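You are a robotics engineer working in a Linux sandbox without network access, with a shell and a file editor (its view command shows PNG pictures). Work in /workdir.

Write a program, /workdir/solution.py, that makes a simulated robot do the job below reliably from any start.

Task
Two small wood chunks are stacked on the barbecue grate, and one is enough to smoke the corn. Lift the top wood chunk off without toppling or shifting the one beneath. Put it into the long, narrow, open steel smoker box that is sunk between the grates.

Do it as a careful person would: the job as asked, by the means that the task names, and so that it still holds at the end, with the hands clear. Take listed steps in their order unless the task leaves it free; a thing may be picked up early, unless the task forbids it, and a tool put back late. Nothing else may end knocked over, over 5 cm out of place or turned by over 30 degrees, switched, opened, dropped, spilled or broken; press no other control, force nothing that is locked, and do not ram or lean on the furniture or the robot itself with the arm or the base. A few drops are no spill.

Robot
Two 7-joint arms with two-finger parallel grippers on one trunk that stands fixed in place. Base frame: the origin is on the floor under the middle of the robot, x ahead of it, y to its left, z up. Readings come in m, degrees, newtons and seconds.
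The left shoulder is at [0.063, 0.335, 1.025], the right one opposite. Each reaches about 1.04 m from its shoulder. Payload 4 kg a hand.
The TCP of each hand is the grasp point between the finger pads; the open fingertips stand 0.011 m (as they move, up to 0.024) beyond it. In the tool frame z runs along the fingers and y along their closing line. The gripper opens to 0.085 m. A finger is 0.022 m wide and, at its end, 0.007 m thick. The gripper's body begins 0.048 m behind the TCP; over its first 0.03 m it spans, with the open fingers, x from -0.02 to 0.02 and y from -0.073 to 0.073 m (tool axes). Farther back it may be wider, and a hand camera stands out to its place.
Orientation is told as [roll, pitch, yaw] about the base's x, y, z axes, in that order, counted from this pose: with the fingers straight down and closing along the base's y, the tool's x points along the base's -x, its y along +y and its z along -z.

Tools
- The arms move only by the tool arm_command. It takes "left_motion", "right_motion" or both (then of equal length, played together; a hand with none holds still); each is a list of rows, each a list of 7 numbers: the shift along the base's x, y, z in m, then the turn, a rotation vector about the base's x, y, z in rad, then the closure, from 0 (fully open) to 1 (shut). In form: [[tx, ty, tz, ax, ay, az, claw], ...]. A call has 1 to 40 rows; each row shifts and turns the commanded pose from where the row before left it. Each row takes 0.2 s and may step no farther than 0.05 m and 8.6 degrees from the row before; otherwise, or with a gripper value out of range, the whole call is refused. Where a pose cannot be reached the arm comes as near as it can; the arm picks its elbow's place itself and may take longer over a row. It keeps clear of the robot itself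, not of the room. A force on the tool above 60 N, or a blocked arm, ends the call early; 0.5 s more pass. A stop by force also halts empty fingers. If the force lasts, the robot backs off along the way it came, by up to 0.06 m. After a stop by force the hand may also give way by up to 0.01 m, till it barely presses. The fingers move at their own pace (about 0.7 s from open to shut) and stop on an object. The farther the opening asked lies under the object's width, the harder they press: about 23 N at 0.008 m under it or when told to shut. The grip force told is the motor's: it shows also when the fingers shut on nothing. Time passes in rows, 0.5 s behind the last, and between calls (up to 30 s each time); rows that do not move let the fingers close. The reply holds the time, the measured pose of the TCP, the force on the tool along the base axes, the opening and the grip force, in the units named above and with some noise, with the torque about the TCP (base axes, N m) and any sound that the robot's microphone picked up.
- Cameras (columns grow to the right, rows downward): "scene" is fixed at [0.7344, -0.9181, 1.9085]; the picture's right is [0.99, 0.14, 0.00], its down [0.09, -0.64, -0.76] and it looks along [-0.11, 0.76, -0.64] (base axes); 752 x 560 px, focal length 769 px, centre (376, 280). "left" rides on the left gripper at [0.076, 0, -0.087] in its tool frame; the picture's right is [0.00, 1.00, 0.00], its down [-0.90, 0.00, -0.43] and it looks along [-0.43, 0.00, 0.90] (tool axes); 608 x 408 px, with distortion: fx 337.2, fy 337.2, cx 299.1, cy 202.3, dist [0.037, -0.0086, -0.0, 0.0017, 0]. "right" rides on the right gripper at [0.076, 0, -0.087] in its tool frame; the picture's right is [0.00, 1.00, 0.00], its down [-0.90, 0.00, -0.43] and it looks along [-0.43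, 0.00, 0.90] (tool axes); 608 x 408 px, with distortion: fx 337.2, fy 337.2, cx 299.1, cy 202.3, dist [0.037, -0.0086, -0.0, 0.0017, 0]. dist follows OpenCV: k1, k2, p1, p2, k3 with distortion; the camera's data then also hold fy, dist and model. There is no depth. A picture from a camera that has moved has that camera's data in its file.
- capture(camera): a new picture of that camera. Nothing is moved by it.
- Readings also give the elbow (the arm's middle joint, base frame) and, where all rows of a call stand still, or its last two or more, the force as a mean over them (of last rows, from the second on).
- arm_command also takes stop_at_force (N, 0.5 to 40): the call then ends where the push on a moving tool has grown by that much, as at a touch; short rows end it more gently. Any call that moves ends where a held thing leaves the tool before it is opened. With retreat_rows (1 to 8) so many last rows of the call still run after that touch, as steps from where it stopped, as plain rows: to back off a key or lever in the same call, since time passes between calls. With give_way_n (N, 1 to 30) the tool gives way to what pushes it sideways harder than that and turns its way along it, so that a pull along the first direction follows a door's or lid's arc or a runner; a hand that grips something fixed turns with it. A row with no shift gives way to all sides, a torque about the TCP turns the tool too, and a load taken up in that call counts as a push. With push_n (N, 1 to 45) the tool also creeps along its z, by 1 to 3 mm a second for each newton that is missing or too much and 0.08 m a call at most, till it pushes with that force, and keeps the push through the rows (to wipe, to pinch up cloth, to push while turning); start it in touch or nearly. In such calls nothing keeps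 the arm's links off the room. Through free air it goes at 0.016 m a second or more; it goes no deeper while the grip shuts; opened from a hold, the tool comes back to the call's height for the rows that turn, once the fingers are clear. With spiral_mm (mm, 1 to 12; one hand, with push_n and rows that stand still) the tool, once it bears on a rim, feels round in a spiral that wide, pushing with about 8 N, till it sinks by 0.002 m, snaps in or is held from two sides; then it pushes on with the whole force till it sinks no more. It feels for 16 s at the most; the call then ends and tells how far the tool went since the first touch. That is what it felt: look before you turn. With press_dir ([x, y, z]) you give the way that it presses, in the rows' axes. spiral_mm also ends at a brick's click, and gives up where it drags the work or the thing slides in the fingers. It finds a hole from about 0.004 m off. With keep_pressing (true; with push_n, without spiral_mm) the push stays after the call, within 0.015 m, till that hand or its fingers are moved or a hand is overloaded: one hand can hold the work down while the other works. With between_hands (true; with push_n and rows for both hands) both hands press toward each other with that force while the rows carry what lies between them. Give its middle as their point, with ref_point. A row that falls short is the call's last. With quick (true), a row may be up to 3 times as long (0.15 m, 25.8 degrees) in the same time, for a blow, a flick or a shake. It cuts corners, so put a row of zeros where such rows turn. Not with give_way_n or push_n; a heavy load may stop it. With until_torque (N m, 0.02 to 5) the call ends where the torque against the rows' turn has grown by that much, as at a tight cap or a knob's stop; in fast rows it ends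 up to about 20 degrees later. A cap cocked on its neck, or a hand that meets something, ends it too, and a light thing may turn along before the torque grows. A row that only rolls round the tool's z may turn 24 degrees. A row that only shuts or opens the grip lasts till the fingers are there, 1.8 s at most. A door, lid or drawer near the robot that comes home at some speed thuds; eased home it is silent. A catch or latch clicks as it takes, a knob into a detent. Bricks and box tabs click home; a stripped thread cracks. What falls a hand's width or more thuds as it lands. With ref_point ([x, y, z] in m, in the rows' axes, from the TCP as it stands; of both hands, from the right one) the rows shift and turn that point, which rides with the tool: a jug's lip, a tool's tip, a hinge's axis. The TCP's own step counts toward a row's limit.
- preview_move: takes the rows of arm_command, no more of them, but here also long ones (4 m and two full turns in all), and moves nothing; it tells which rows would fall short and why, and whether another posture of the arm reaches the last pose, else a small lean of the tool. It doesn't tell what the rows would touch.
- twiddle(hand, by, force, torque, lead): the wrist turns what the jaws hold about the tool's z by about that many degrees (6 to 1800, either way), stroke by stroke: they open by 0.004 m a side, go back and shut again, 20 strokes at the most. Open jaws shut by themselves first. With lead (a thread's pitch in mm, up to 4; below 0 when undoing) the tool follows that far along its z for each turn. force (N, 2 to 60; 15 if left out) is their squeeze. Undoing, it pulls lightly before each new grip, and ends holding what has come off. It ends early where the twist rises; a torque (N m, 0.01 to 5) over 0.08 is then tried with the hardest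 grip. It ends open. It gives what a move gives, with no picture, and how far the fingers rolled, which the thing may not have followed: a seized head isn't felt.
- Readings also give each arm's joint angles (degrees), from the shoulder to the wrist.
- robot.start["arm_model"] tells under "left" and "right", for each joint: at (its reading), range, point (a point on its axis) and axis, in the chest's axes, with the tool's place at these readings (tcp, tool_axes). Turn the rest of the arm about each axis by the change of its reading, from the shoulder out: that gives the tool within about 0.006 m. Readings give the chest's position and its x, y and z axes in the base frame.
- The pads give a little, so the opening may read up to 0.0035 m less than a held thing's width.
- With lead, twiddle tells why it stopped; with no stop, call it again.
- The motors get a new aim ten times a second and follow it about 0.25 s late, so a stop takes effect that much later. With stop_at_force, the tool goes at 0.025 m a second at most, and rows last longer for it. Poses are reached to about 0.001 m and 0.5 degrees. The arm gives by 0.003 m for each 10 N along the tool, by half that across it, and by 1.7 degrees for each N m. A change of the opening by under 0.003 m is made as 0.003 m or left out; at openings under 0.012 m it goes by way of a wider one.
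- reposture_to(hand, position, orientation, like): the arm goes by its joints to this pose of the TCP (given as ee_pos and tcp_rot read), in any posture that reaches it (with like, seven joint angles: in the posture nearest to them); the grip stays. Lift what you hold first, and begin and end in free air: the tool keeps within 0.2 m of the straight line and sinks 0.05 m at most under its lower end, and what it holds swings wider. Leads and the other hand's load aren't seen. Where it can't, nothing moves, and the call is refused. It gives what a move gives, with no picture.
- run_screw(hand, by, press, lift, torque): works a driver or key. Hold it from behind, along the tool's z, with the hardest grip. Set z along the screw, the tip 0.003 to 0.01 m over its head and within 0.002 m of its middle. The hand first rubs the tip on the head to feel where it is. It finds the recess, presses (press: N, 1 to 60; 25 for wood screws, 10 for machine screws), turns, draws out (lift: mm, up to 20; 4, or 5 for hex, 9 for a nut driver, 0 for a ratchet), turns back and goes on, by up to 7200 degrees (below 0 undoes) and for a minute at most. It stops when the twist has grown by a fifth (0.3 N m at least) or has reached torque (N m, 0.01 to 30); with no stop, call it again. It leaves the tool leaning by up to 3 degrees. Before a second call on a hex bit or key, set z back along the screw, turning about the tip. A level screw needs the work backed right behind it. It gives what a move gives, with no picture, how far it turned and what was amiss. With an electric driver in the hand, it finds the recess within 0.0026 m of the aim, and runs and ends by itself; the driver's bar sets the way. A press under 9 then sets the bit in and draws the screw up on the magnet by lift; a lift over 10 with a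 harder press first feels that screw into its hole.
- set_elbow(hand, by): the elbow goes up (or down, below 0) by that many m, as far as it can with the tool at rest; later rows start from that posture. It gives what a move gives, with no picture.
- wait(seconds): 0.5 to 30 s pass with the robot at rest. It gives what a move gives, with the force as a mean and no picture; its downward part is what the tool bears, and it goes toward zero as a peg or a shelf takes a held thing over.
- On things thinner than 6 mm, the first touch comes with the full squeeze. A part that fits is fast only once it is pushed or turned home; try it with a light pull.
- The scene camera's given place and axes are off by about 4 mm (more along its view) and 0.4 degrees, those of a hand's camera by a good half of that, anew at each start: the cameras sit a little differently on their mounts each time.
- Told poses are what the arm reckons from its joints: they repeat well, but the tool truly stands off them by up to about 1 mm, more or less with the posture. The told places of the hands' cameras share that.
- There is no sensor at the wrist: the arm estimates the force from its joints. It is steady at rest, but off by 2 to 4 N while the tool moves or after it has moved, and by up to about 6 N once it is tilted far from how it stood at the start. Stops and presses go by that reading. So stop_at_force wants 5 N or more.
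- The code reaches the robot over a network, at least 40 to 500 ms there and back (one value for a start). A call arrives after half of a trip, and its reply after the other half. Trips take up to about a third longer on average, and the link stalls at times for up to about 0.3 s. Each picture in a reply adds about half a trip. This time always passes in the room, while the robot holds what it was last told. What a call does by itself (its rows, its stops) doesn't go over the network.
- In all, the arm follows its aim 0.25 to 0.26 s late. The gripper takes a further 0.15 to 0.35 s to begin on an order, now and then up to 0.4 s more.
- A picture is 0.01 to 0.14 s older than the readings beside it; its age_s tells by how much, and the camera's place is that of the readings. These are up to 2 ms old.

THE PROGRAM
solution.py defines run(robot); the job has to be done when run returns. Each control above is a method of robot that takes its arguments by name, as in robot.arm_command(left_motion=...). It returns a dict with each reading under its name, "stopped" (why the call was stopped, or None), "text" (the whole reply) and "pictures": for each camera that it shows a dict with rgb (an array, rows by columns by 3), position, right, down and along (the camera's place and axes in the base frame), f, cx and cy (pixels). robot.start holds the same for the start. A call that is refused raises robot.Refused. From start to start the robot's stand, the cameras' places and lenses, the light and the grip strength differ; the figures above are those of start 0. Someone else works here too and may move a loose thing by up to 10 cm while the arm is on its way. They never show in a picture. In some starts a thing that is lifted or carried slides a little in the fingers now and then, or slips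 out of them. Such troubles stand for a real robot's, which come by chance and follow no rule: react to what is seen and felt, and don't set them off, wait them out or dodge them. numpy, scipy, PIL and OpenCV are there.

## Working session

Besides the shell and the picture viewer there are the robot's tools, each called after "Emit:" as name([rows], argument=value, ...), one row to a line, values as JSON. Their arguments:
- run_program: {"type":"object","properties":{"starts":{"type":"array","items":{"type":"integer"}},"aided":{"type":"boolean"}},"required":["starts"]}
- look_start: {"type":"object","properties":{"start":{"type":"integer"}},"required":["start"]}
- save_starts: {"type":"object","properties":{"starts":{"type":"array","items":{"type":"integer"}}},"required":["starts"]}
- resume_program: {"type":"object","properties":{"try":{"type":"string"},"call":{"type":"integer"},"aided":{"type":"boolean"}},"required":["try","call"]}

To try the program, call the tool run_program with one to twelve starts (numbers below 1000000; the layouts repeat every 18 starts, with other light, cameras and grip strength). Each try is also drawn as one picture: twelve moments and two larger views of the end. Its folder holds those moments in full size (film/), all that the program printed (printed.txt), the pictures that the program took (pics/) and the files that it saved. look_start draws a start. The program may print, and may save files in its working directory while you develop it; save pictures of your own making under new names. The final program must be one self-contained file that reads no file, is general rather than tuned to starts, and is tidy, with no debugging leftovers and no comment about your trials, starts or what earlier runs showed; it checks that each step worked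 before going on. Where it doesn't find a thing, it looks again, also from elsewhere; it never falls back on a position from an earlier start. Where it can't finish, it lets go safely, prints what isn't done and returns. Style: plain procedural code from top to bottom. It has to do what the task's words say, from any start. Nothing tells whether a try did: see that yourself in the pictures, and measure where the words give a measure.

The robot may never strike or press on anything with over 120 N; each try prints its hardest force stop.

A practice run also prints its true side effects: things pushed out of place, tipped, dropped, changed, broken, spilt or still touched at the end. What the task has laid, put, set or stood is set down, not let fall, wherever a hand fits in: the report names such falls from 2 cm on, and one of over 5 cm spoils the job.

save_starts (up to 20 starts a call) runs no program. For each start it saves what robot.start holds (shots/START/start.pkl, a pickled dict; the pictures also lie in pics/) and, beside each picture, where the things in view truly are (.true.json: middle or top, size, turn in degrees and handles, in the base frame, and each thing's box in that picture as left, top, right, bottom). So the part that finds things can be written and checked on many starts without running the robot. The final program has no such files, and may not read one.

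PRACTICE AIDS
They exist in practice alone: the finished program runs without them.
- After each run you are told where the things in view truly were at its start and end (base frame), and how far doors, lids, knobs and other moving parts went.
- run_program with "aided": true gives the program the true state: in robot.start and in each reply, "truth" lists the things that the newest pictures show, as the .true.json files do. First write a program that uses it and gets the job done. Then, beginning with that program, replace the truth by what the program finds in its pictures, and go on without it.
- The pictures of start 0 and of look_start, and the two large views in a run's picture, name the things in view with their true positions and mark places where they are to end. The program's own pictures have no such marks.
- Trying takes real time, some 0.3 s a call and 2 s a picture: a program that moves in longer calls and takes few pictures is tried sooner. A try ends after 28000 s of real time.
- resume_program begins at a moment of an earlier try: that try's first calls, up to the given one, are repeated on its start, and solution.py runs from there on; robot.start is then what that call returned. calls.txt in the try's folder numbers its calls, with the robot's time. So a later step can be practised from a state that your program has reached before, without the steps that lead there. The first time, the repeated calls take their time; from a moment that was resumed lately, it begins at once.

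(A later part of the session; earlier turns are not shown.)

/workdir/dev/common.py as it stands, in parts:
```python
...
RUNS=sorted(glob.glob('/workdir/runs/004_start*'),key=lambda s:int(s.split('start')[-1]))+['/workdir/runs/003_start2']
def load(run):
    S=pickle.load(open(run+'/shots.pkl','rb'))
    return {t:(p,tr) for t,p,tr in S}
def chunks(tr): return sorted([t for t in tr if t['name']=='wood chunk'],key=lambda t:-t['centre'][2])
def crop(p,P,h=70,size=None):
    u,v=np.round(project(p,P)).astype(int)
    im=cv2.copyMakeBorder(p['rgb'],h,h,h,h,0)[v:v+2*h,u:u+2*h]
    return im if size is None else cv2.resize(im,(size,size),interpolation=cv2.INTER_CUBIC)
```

View /tmp/c.png

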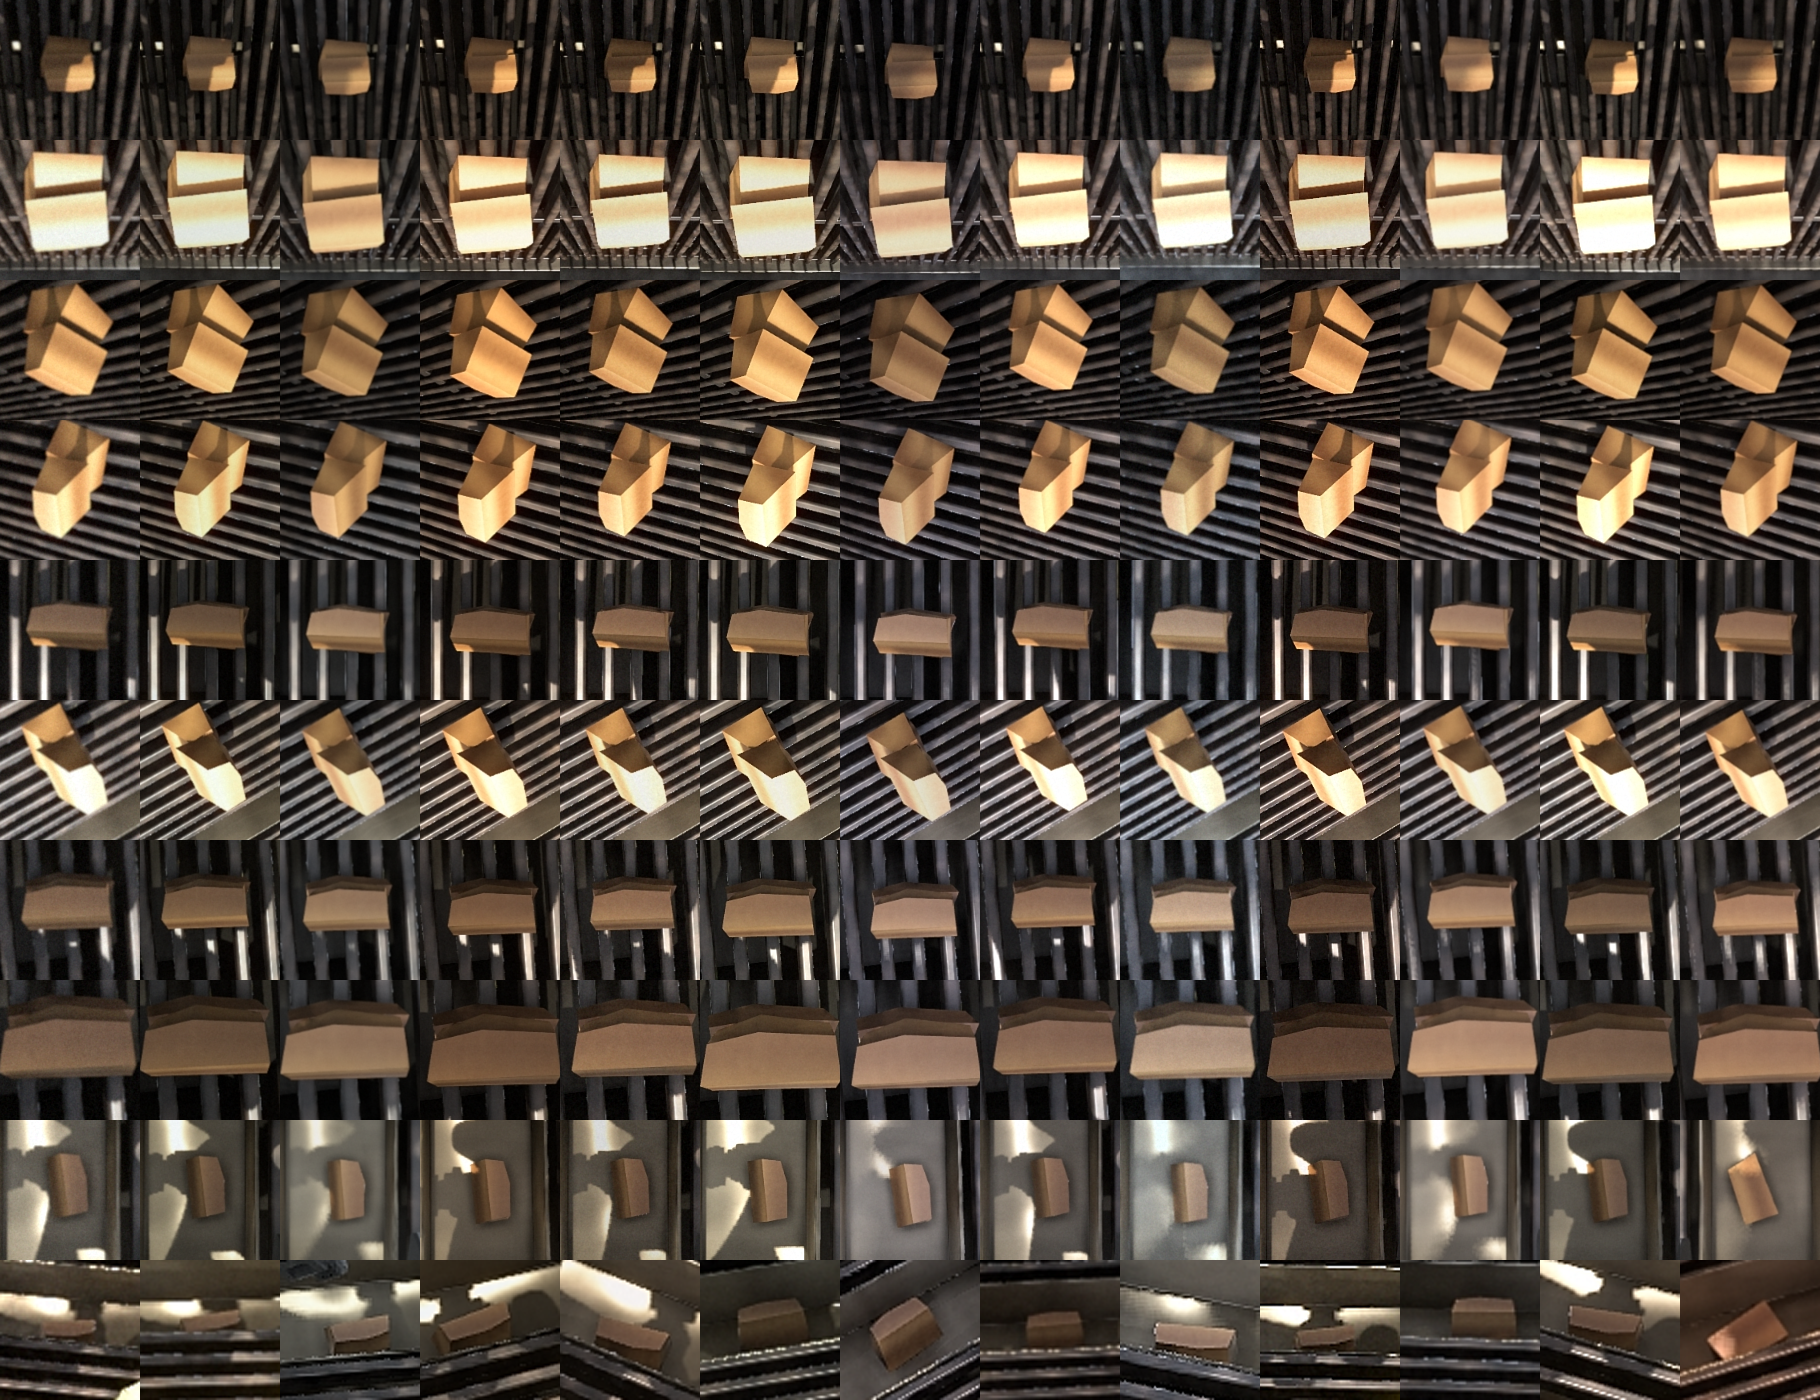

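```bash
cd /workdir/dev; cat > feat.py <<'EOF'
from common import *
def feats(p):
    im=cv2.GaussianBlur(p['rgb'].astype(np.float32),(0,0),1.0)
    L=np.log(im+12)
    g=im.mean(2); bg=(g>35)&(g<170)
    rb=L[...,0]-L[...,2]; rg=L[...,0]-L[...,1]
    w=np.clip((g+4)/(g+12),0,1)
    return rb-np.median(rb[bg]), rg-np.median(rg[bg]), g
if __name__=='__main__':
  for k in range(2):
    cols=[]
    for r in RUNS:
        D=load(r); c=np.array(chunks(D['s0'][1])[0]['centre'])-[0,0,.01]
        e=np.array(chunks(D['check'][1])[1]['centre'])
        col=[]
        for t,P,h in [(t,c,70) for t in ['over','s0','s1','s2','s3','s4','around']]+[('check',e,70),('scene',c,35)]:
            p=dict(D[t][0]); f=feats(p)[k]
            p['rgb']=cv2.applyColorMap(np.clip((f+(0.1,0.1)[k])*(255/0.8,255/0.4)[k],0,255).astype(np.uint8),cv2.COLORMAP_TURBO)
            col.append(crop(p,P,h,140))
        cols.append(np.vstack(col))
    cv2.imwrite(f'/tmp/c{k}.png',np.hstack(cols))
EOF
python3 feat.py
```

```text
(no output)
```

View /tmp/c0.png

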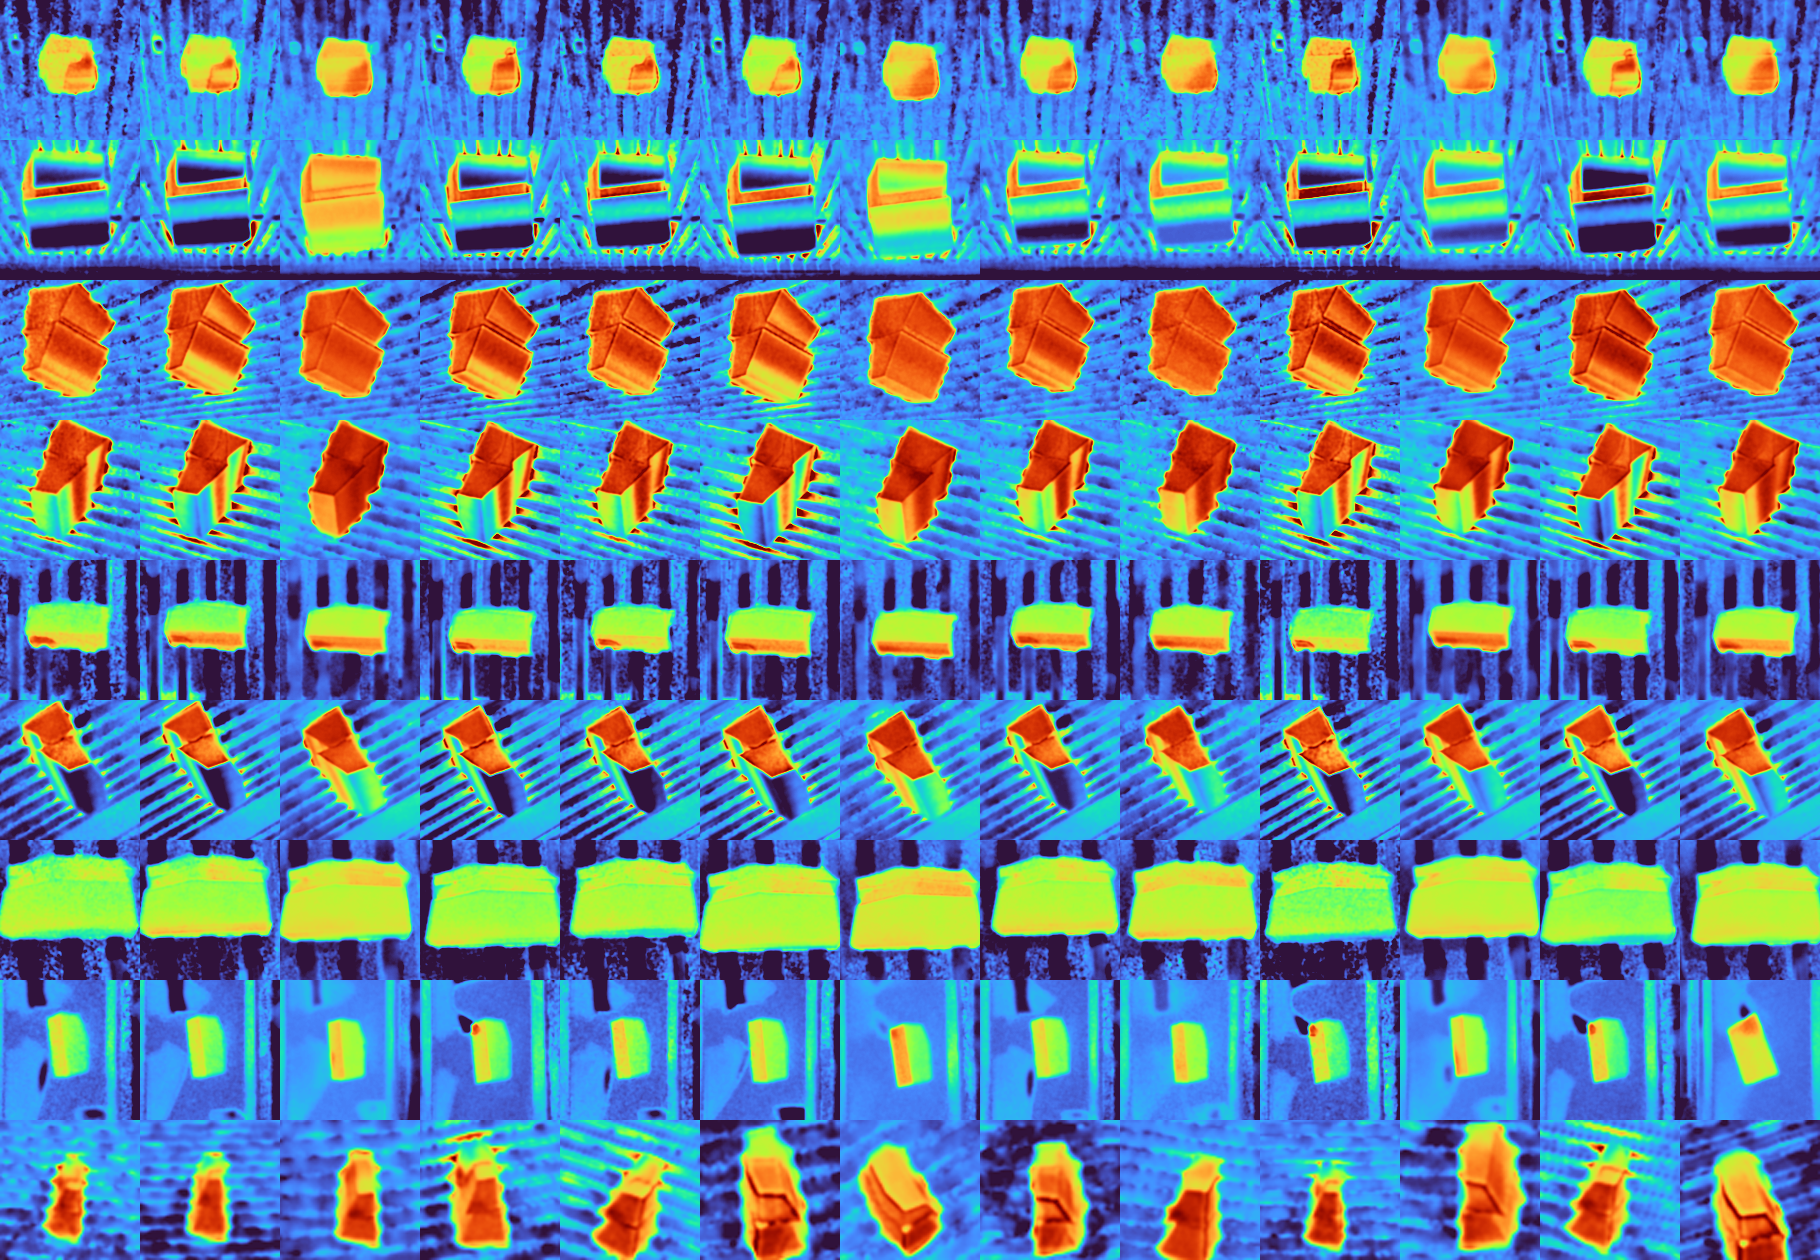

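```bash
cd /workdir/dev; cat > vis.py <<'EOF'
import itertools
import cv2
import numpy as np
from scipy import ndimage
from scipy.optimize import least_squares
VOXEL=0.001
def project(pic, points):
    d = np.asarray(points, float) - pic["position"]
    depth = np.maximum(d @ pic["along"], 1e-3)
    x = np.clip(d @ pic["right"] / depth, -1.5, 1.5)
    y = np.clip(d @ pic["down"] / depth, -1.5, 1.5)
    k1, k2, p1, p2, k3 = pic.get("dist", np.zeros(5))
    rr = x * x + y * y
    gain = 1 + rr * (k1 + rr * (k2 + rr * k3))
    u = x * gain + 2 * p1 * x * y + p2 * (rr + 2 * x * x)
    v = y * gain + p1 * (rr + 2 * y * y) + 2 * p2 * x * y
    return np.stack([pic["cx"] + pic["f"] * u, pic["cy"] + pic.get("fy", pic["f"]) * v], -1)
def rays(pic, pixels):
    lens = np.array([[pic["f"], 0, pic["cx"]], [0, pic.get("fy", pic["f"]), pic["cy"]], [0, 0, 1]])
    flat = cv2.undistortPoints(np.asarray(pixels, float).reshape(-1, 1, 2), lens, np.asarray(pic.get("dist", np.zeros(5)), float))[:, 0]
    d = flat[:, :1] * pic["right"] + flat[:, 1:] * pic["down"] + pic["along"]
    return d / np.linalg.norm(d, axis=1, keepdims=True)
def sample(image, pixels, outside):
    u, v = np.moveaxis(np.rint(pixels).astype(int), -1, 0)
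    inside = (u >= 0) & (v >= 0) & (u < image.shape[1]) & (v < image.shape[0])
    return np.where(inside, image[v * inside, u * inside], outside)
def disc(radius):
    size = 2 * max(1, int(round(radius))) + 1
    return cv2.getStructuringElement(cv2.MORPH_ELLIPSE, (size, size))
def morph(mask, op, radius):
    return cv2.morphologyEx(mask.astype(np.uint8), op, disc(radius)) > 0
def tints(pic):
    rgb = cv2.GaussianBlur(pic["rgb"].astype(np.float32), (0, 0), 0.8)
    log = np.log(rgb + 12)
    grey = rgb.mean(2)
    plain = (grey > 35) & (grey < 170)
    warm, red = log[..., 0] - log[..., 2], log[..., 0] - log[..., 1]
    return warm - np.median(warm[plain]), red - np.median(red[plain]), rgb[..., 0]
def silhouette(pic, point):
    warm, red, light = tints(pic)
    per_mm = pic["f"] / np.linalg.norm(point - pic["position"]) / 1000
    burnt = light > 228
    loose = ((warm > 0.2) & (red > 0.03)) | burnt
    glow = light < 0.55 * cv2.dilate(light, disc(4))
    mask = morph(loose & ~glow, cv2.MORPH_CLOSE, 3) & morph(loose, cv2.MORPH_CLOSE, 1)
    mask = morph(ndimage.binary_fill_holes(mask), cv2.MORPH_OPEN, 2.5 * per_mm)
    core = morph((warm > 0.27) & (red > 0.08) & mask, cv2.MORPH_OPEN, 1.5*per_mm)
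    rows, cols = np.indices(mask.shape)
    u, v = project(pic, point)
    near = np.hypot(cols - u, rows - v) < 60 * per_mm
    labels = ndimage.label(mask)[0]
    mask = np.isin(labels, labels[core & near]) & (labels > 0)
    return mask, core & near
def shifted(pic, offset):
    axes = np.array([pic["right"], pic["down"], pic["along"]])
    return dict(pic, position=pic["position"] + offset @ axes)
def mount_offset(pics, masks):
    rims = []
    for pic, mask in zip(pics, masks):
        rims.append(rays(pic, cv2.convexHull(cv2.findNonZero(mask.astype(np.uint8)))))
    def misses(offset):
        places = [shifted(pic, offset)["position"] for pic in pics]
        out = []
        for i, j in itertools.combinations(range(len(pics)), 2):
            base = places[j] - places[i]; base/=np.linalg.norm(base)
            side = np.cross(base, rims[i].mean(0)); side /= np.linalg.norm(side)
            ahead = np.cross(side, base)
            a, b = (np.arctan2(rims[k] @ side, rims[k] @ ahead) for k in (i, j))
            arm = 0.22 * (rims[i].mean(0) @ ahead)
            out += [(a.min() - b.min()) * arm, (a.max() - b.max()) * arm]
        return np.r_[np.array(out) / 0.0007, offset / [0.003, 0.003, 0.006]]
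    fit = least_squares(misses, np.zeros(3), loss="cauchy", x_scale=0.001)
    return fit.x, np.median(np.abs(fit.fun[:-3]))*0.0007
def carve(pics, masks, point, half=0.06):
    steps = np.arange(-half, half, VOXEL)
    cells = np.stack(np.meshgrid(steps, steps, steps, indexing="ij"), -1).reshape(-1, 3) + point
    for pic, mask in zip(pics, masks):
        cells = cells[sample(mask, project(pic, cells), False)]
    return cells
EOF
cat > ev.py <<'EOF'
from common import *
import vis,time
from vis import *
cols=[]
for r in RUNS:
    D=load(r); c0=np.array(chunks(D['s0'][1])[0]['centre']); c=c0-[0,0,.01]+np.random.randn(3)*.004
    T=['s0','s1','s2','s3','s4']
    pics=[D[t][0] for t in T]; t0=time.time()
    M=[silhouette(p,c) for p in pics]; masks=[m[0] for m in M]
    off,res=mount_offset(pics,masks)
    line=f"{r[-7:]} off {np.round(off*1000,1)} res {res*1000:.2f}"
    for o in (np.zeros(3),off):
        H=carve([shifted(p,o) for p in pics],masks,c)
        zt=np.percentile(H[:,2],99.5); U=H[H[:,2]>zt-0.018]
        m=(np.percentile(U,1,axis=0)+np.percentile(U,99,axis=0))/2
        line+=f" | n {len(H)} top {zt*1000:.1f} low {np.percentile(H[:,2],1)*1000:.1f} mid {np.round((m-c0)[:2]*1000,1)} ext {np.round((np.percentile(U,99,axis=0)-np.percentile(U,1,axis=0))[:2]*1000)}"
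    print(line,round(time.time()-t0,1))
    col=[]
    for t in ['over']+T+['above','around']:
        p=dict(D[t][0]); m,core=silhouette(p,c); im=p['rgb'].copy()
        im[m&~morph(m,cv2.MORPH_ERODE,1)]=(0,255,0); p['rgb']=im
        col.append(crop(p,c,75))
    cols.append(np.vstack(col))
cv2.imwrite('/tmp/c.png',np.hstack(cols)[...,::-1])
EOF
python3 ev.py
```

```text
_start0 off [ 1.9  1.8 -1.6] res 0.63 | n 69324 top 984.8 low 918.8 mid [1.4 0. ] ext [24. 44.] | n 75453 top 987.8 low 921.8 mid [0.9 0.5] ext [25. 45.] 0.6
_start3 off [1.4 2.2 1. ] res 0.94 | n 18103 top 955.4 low 915.4 mid [ 1.8 -1.9] ext [27. 46.] | n 19248 top 958.4 low 918.4 mid [ 0.8 -1.9] ext [27. 48.] 0.4
_start4 off [ 2.8 -0.6 -1. ] res 0.27 | n 62555 top 986.2 low 923.2 mid [-0.3  0.1] ext [24. 41.] | n 75161 top 986.2 low 922.2 mid [ 1.2 -0.9] ext [25. 45.] 0.4
_start5 off [-0.5 -0.4 -1.9] res 0.55 | n 69164 top 986.2 low 922.2 mid [-0.8  0.5] ext [24. 44.] | n 72039 top 987.2 low 922.2 mid [-0.3  1. ] ext [25. 45.] 0.6
_start6 off [ 0.1 -0.6 -2.7] res 0.67 | n 61416 top 983.0 low 920.0 mid [1.8 0.9] ext [24. 41.] | n 64073 top 984.0 low 919.8 mid [1.8 0.9] ext [24. 41.] 0.4
_start7 off [-0.3  1.2 -1.9] res 0.56 | n 80154 top 988.4 low 922.4 mid [-0.   2.4] ext [24. 45.] | n 79742 top 990.4 low 924.4 mid [-1.5  2.4] ext [25. 45.] 0.4
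_start8 off [-1.2 -3.8  1.7] res 0.51 | n 52401 top 982.5 low 927.5 mid [-1.3 -0.5] ext [25. 44.] | n 58351 top 977.5 low 921.5 mid [ 1.2 -0.5] ext [26. 46.] 0.4
_start9 off [-0.3  1.6 -2.5] res 0.30 | n 67729 top 982.7 low 919.7 mid [ 2.2 -0.3] ext [24. 44.] | n 67278 top 985.7 low 921.7 mid [ 0.7 -0.3] ext [23. 44.] 0.4
start10 off [-0.5 -1.  -2.6] res 0.73 | n 70296 top 982.9 low 920.9 mid [0.6 1.1] ext [24. 44.] | n 74096 top 982.9 low 919.9 mid [0.6 1.1] ext [24. 44.] 0.4
start11 off [0.3 1.3 1.4] res 0.64 | n 13299 top 958.4 low 920.4 mid [-0.7 -2.4] ext [27. 48.] | n 12669 top 959.4 low 921.4 mid [-1.2 -2.4] ext [26. 48.] 0.4
start12 off [ 1.   3.5 -0.8] res 0.45 | n 75238 top 984.2 low 918.2 mid [ 1.6 -1.1] ext [24. 44.] | n 74699 top 987.2 low 924.2 mid [-0.4 -1.1] ext [24. 44.] 0.4
start13 off [-0.3  1.2 -1.6] res 0.48 | n 67678 top 986.9 low 923.9 mid [0.4 2.1] ext [24. 44.] | n 67015 top 988.9 low 925.9 mid [-0.6  2.1] ext [24. 44.] 0.4
_start2 off [-1.3  0.8 -2.5] res 0.52 | n 65778 top 984.9 low 921.9 mid [-0.2 -0.8] ext [24. 43.] | n 68452 top 986.9 low 922.9 mid [-1.7 -0.8] ext [25. 45.] 0.3
```

View /tmp/c.png

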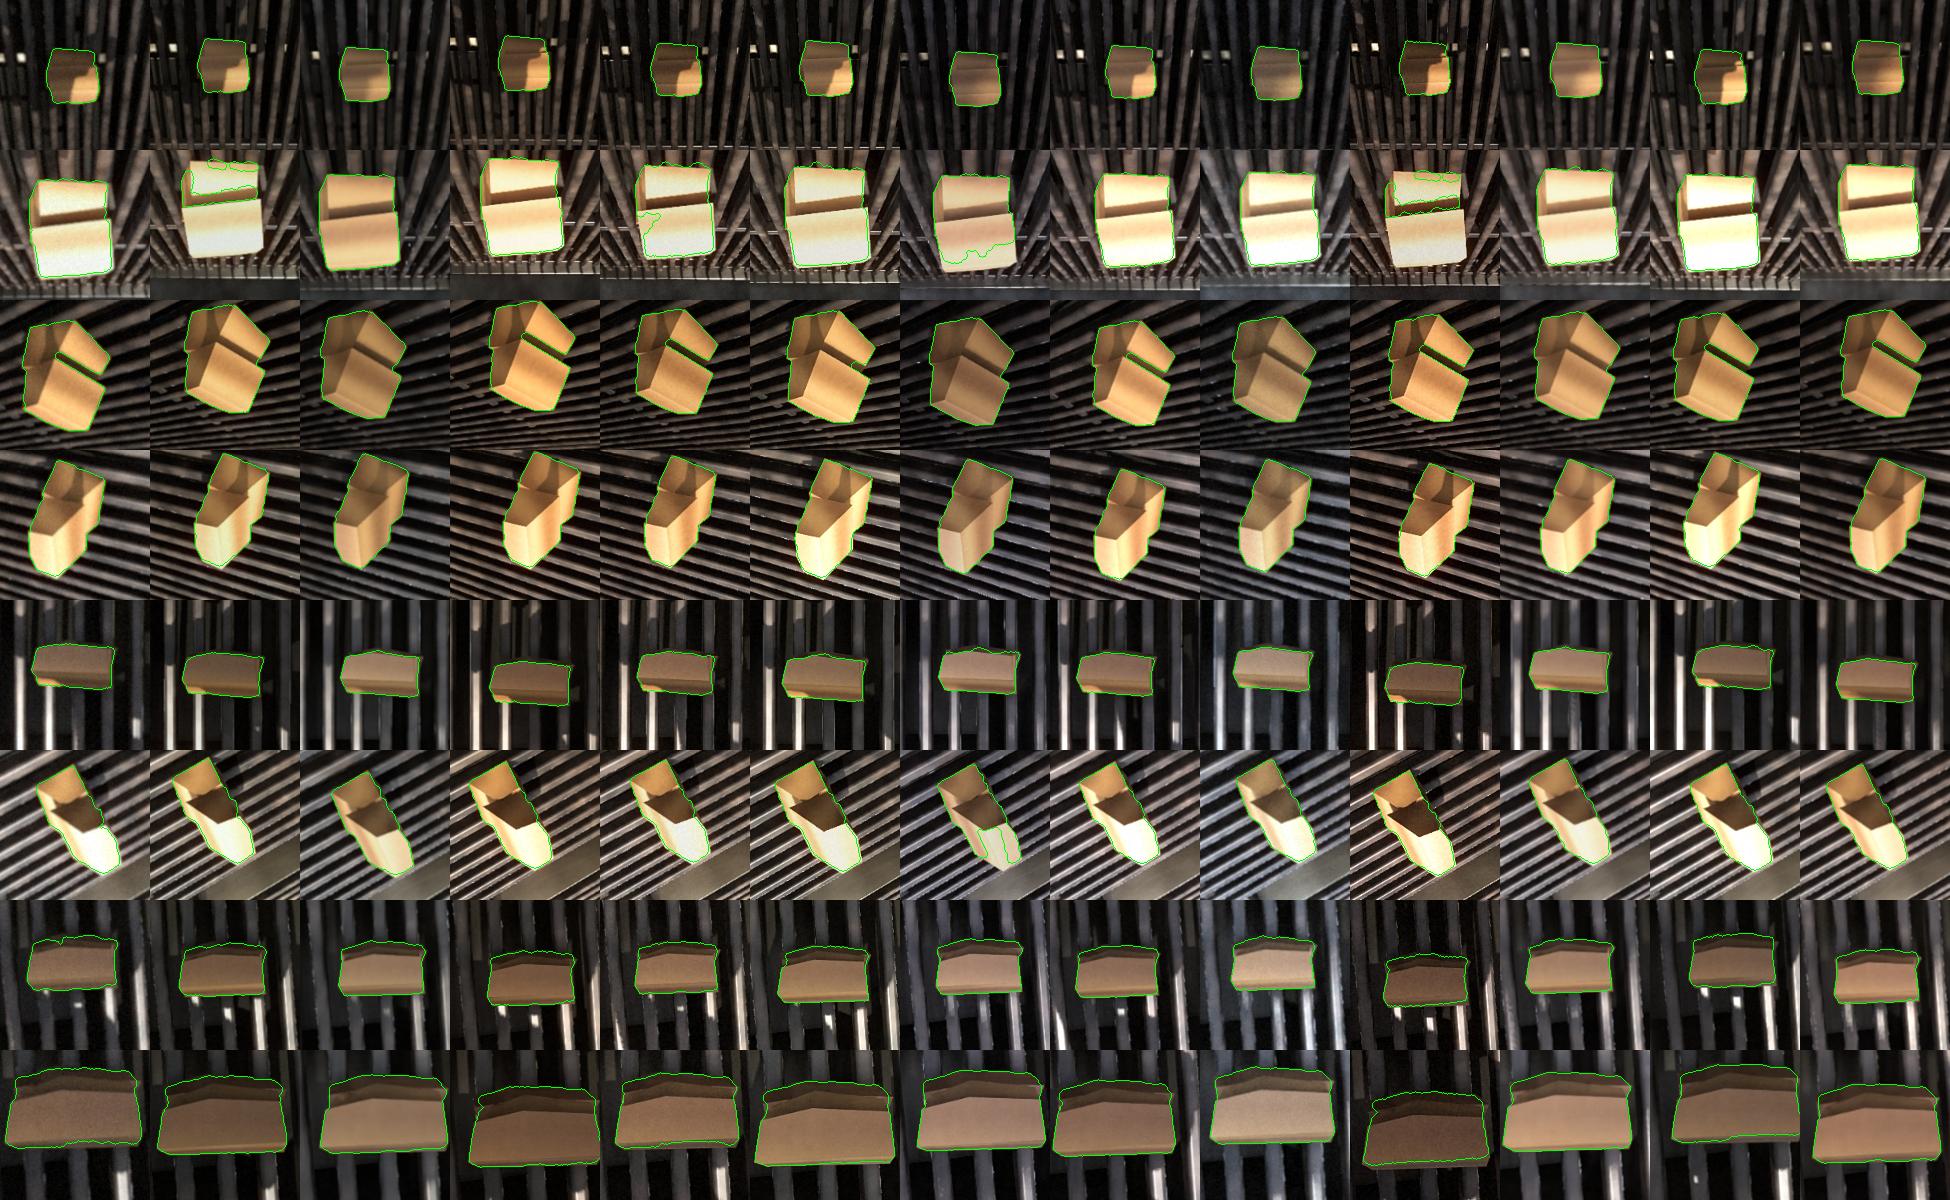

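```bash
cd /workdir/dev; python3 - <<'EOF'
s=open('vis.py').read()
a=s.index('def silhouette'); b=s.index('def shifted')
s=s[:a]+'''def silhouette(pic, point):
    warm, red, light = tints(pic)
    per_mm = pic["f"] / np.linalg.norm(point - pic["position"]) / 1000
    rows, cols = np.indices(light.shape)
    u, v = project(pic, point)
    away = np.hypot(cols - u, rows - v) / per_mm
    pale = light > max(160, 0.78 * np.percentile(light[away < 25], 90))
    pale &= morph(morph(pale, cv2.MORPH_OPEN, 4 * per_mm), cv2.MORPH_DILATE, 2 * per_mm)
    loose = ((warm > 0.2) & (red > 0.03)) | pale
    glow = light < 0.55 * cv2.dilate(light, disc(4))
    mask = morph(loose & ~glow, cv2.MORPH_CLOSE, 5) & morph(loose, cv2.MORPH_CLOSE, 1)
    mask = morph(ndimage.binary_fill_holes(mask), cv2.MORPH_OPEN, 2.5 * per_mm)
    core = morph((warm > 0.27) & (red > 0.08) & mask, cv2.MORPH_OPEN, 1.5*per_mm) & (away < 50)
    labels = ndimage.label(mask)[0]
    mask = np.isin(labels, labels[core | (pale & (away < 20))]) & mask
    return morph(mask, cv2.MORPH_CLOSE, 7 * per_mm), core
'''+s[b:]
s+='''
def flatten(pic, height, xs, ys):
    x, y = np.meshgrid(xs, ys, indexing="ij")
    uv = project(pic, np.stack([x, y, np.full_like(x, height)], -1)).astype(np.float32)
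    flat = cv2.remap(pic["rgb"].astype(np.float32), uv[..., 0], uv[..., 1], cv2.INTER_LINEAR)
    u, v = uv[..., 0], uv[..., 1]
    seen = (u > 1) & (v > 1) & (u < 606) & (v < 406)
    seen &= (v < 240) | (np.abs(u - pic["cx"]) < 100)
    return flat, seen
def grate_height(pics, point):
    xs, ys = (point[k] + np.arange(-0.09, 0.09, 0.001) for k in (0, 1))
    heights = point[2] + np.arange(-0.07, 0.01, 0.001)
    scores = []
    for height in heights:
        layers = []
        for pic in pics:
            flat, seen = flatten(pic, height, xs, ys)
            grey = np.log(flat.mean(2) + 12)
            detail = grey - cv2.blur(grey, (17, 17))
            layers.append(np.tanh(detail / 0.2) * seen)
        layers = np.array(layers)
        scores.append(np.sum(layers.sum(0) ** 2) / np.sum(layers ** 2))
    return heights[np.argmax(scores)], np.array(scores)
'''
open('vis.py','w').write(s)
EOF
cat > ev.py <<'EOF'
from common import *
import vis,time
from vis import *
cols=[];tab=[]
for r in RUNS:
    D=load(r); c0=np.array(chunks(D['s0'][1])[0]['centre']); c=c0-[0,0,.01]+np.random.randn(3)*.004
    T=['s0','s1','s2','s3','s4']
    pics=[D[t][0] for t in T]; t0=time.time()
    M=[silhouette(p,c) for p in pics]; masks=[m[0] for m in M]
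    off,res=mount_offset(pics,masks)
    line=f"{r[-7:]} off {np.round(off*1000,1)} res {res*1000:.2f}"; row=[]
    for o in (np.zeros(3),off):
        P=[shifted(p,o) for p in pics]
        H=carve(P,masks,c)
        zt=np.percentile(H[:,2],99); U=H[H[:,2]>zt-0.016]
        m=(np.percentile(U,1,axis=0)+np.percentile(U,99,axis=0))/2
        g,sc=grate_height(P,c)
        sl=[U[np.abs(U[:,2]-z)<1e-4] for z in np.unique(U[:,2]) if z<zt-0.004]
        tilt=np.degrees(np.arctan(np.polyfit([s[0,2] for s in sl],[(np.percentile(s[:,1],2)+np.percentile(s[:,1],98))/2 for s in sl],1)[0]))
        line+=f" | n {len(H)} top {zt*1000:.1f} g {g*1000:.1f} {sc.max():.2f} mid {np.round((m-c0)[:2]*1000,1)} tilt {tilt:.1f}"
        row+=[zt*1000,g*1000,*((m-c0)[:2]*1000),tilt]
    tab.append(row)
    print(line,round(time.time()-t0,1))
    col=[]
    for t in ['s0','s1','s2','s3','s4']:
        p=dict(D[t][0]); m,core=silhouette(p,c); im=p['rgb'].copy()
        im[m&~morph(m,cv2.MORPH_ERODE,1)]=(0,255,0); p['rgb']=im
        col.append(crop(p,c,75))
    cols.append(np.vstack(col))
print(np.mean(tab,0).round(1),np.std(tab,0).round(1)); print(sc.round(2))
cv2.imwrite('/tmp/c.png',np.hstack(cols)[...,::-1])
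EOF
python3 ev.py
```

```text
_start0 off [1.8 4.3 0. ] res 0.40 | n 78671 top 984.6 g 928.6 2.86 mid [2.2 0.1] tilt 1.6 | n 79053 top 989.6 g 935.6 3.14 mid [-0.8  0.1] tilt 3.0 2.0
_start3 off [ 1.6  1.7 -0.6] res 0.38 | n 74815 top 982.7 g 928.7 2.79 mid [1.9 2.1] tilt 0.9 | n 79370 top 984.7 g 930.7 3.13 mid [1.4 1.1] tilt 2.9 1.9
_start4 off [ 2.9 -0.4 -1. ] res 0.24 | n 63677 top 985.8 g 931.8 2.20 mid [ 0.1 -0.4] tilt 0.3 | n 75861 top 985.8 g 931.8 3.36 mid [ 1.6 -0.4] tilt 3.4 2.0
_start5 off [-0.5 -1.4 -3.4] res 0.41 | n 77555 top 985.9 g 932.9 3.02 mid [-0.2  0.7] tilt 3.2 | n 83318 top 985.9 g 930.9 3.15 mid [0.3 0.7] tilt 2.9 2.1
_start6 off [-0.1  0.  -1. ] res 0.44 | n 73654 top 984.4 g 931.4 3.16 mid [1.6 0.1] tilt 4.7 | n 74355 top 984.4 g 931.4 3.17 mid [1.6 0.6] tilt 4.9 1.9
_start7 off [-0.6  1.6  0.7] res 0.56 | n 85264 top 988.5 g 933.5 3.15 mid [0.1 1.5] tilt 2.9 | n 81477 top 990.5 g 935.5 3.24 mid [-1.4  1.5] tilt 2.7 2.0
_start8 off [-1.2 -3.6  0.5] res 0.28 | n 67884 top 989.0 g 937.0 2.95 mid [-0.6  0.1] tilt 3.4 | n 75797 top 985.0 g 932.0 3.34 mid [1.9 0.1] tilt 5.5 1.9
_start9 off [-0.4  1.6 -0.1] res 0.33 | n 73397 top 982.6 g 929.6 3.21 mid [ 2.3 -0.5] tilt 5.4 | n 70976 top 983.6 g 931.6 3.25 mid [ 0.3 -0.5] tilt 5.6 1.8
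start10 off [-0.7 -1.4 -1.3] res 0.49 | n 71454 top 982.7 g 930.7 3.20 mid [0.2 1.8] tilt 4.9 | n 74701 top 981.7 g 928.7 3.28 mid [1.2 1.3] tilt 3.6 1.9
start11 off [0.  0.4 0.4] res 0.65 | n 72131 top 985.3 g 931.3 3.09 mid [0.  0.4] tilt 3.0 | n 71070 top 985.3 g 932.3 3.04 mid [0.  0.4] tilt 3.6 1.8
start12 off [ 0.8  2.9 -0.3] res 0.38 | n 78274 top 983.4 g 928.4 3.13 mid [ 2.1 -0.2] tilt 0.2 | n 77926 top 986.4 g 932.4 3.27 mid [ 0.1 -0.7] tilt 3.8 1.9
start13 off [-0.5  0.5 -0.3] res 0.34 | n 73593 top 987.5 g 933.5 3.02 mid [0.7 2.4] tilt 1.3 | n 72898 top 987.5 g 933.5 3.10 mid [0.2 2.4] tilt 4.0 1.7
_start2 off [-1.5  0.3 -1.8] res 0.37 | n 72098 top 985.1 g 932.1 2.74 mid [-0.8 -0.6] tilt 4.1 | n 75112 top 986.1 g 932.1 3.26 mid [-0.8 -0.6] tilt 3.7 1.9
[9.852e+02 9.315e+02 7.000e-01 6.000e-01 2.800e+00 9.859e+02 9.322e+02
 4.000e-01 5.000e-01 3.800e+00] [2.1 2.3 1.1 1.  1.7 2.2 1.8 1.  0.9 0.9]
[0.76 0.88 1.03 1.19 1.27 1.22 1.12 1.02 0.93 0.85 0.8  0.84 0.98 1.19
 1.43 1.65 1.87 2.08 2.16 2.05 1.86 1.62 1.34 1.01 0.76 0.62 0.57 0.58
 0.66 0.78 0.83 0.73 0.65 0.65 0.69 0.85 1.24 1.75 2.31 2.86 3.26 3.15
 2.68 2.11 1.5  0.97 0.71 0.63 0.66 0.8  0.83 0.7  0.6  0.56 0.72 1.15
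 1.6  1.96 2.02 1.66 1.17 0.72 0.61 0.88 1.23 1.5  1.37 1.07 0.81 0.82
 1.12 1.37 1.39 1.01 0.72 0.67 1.01 1.29 1.36 1.09]
```

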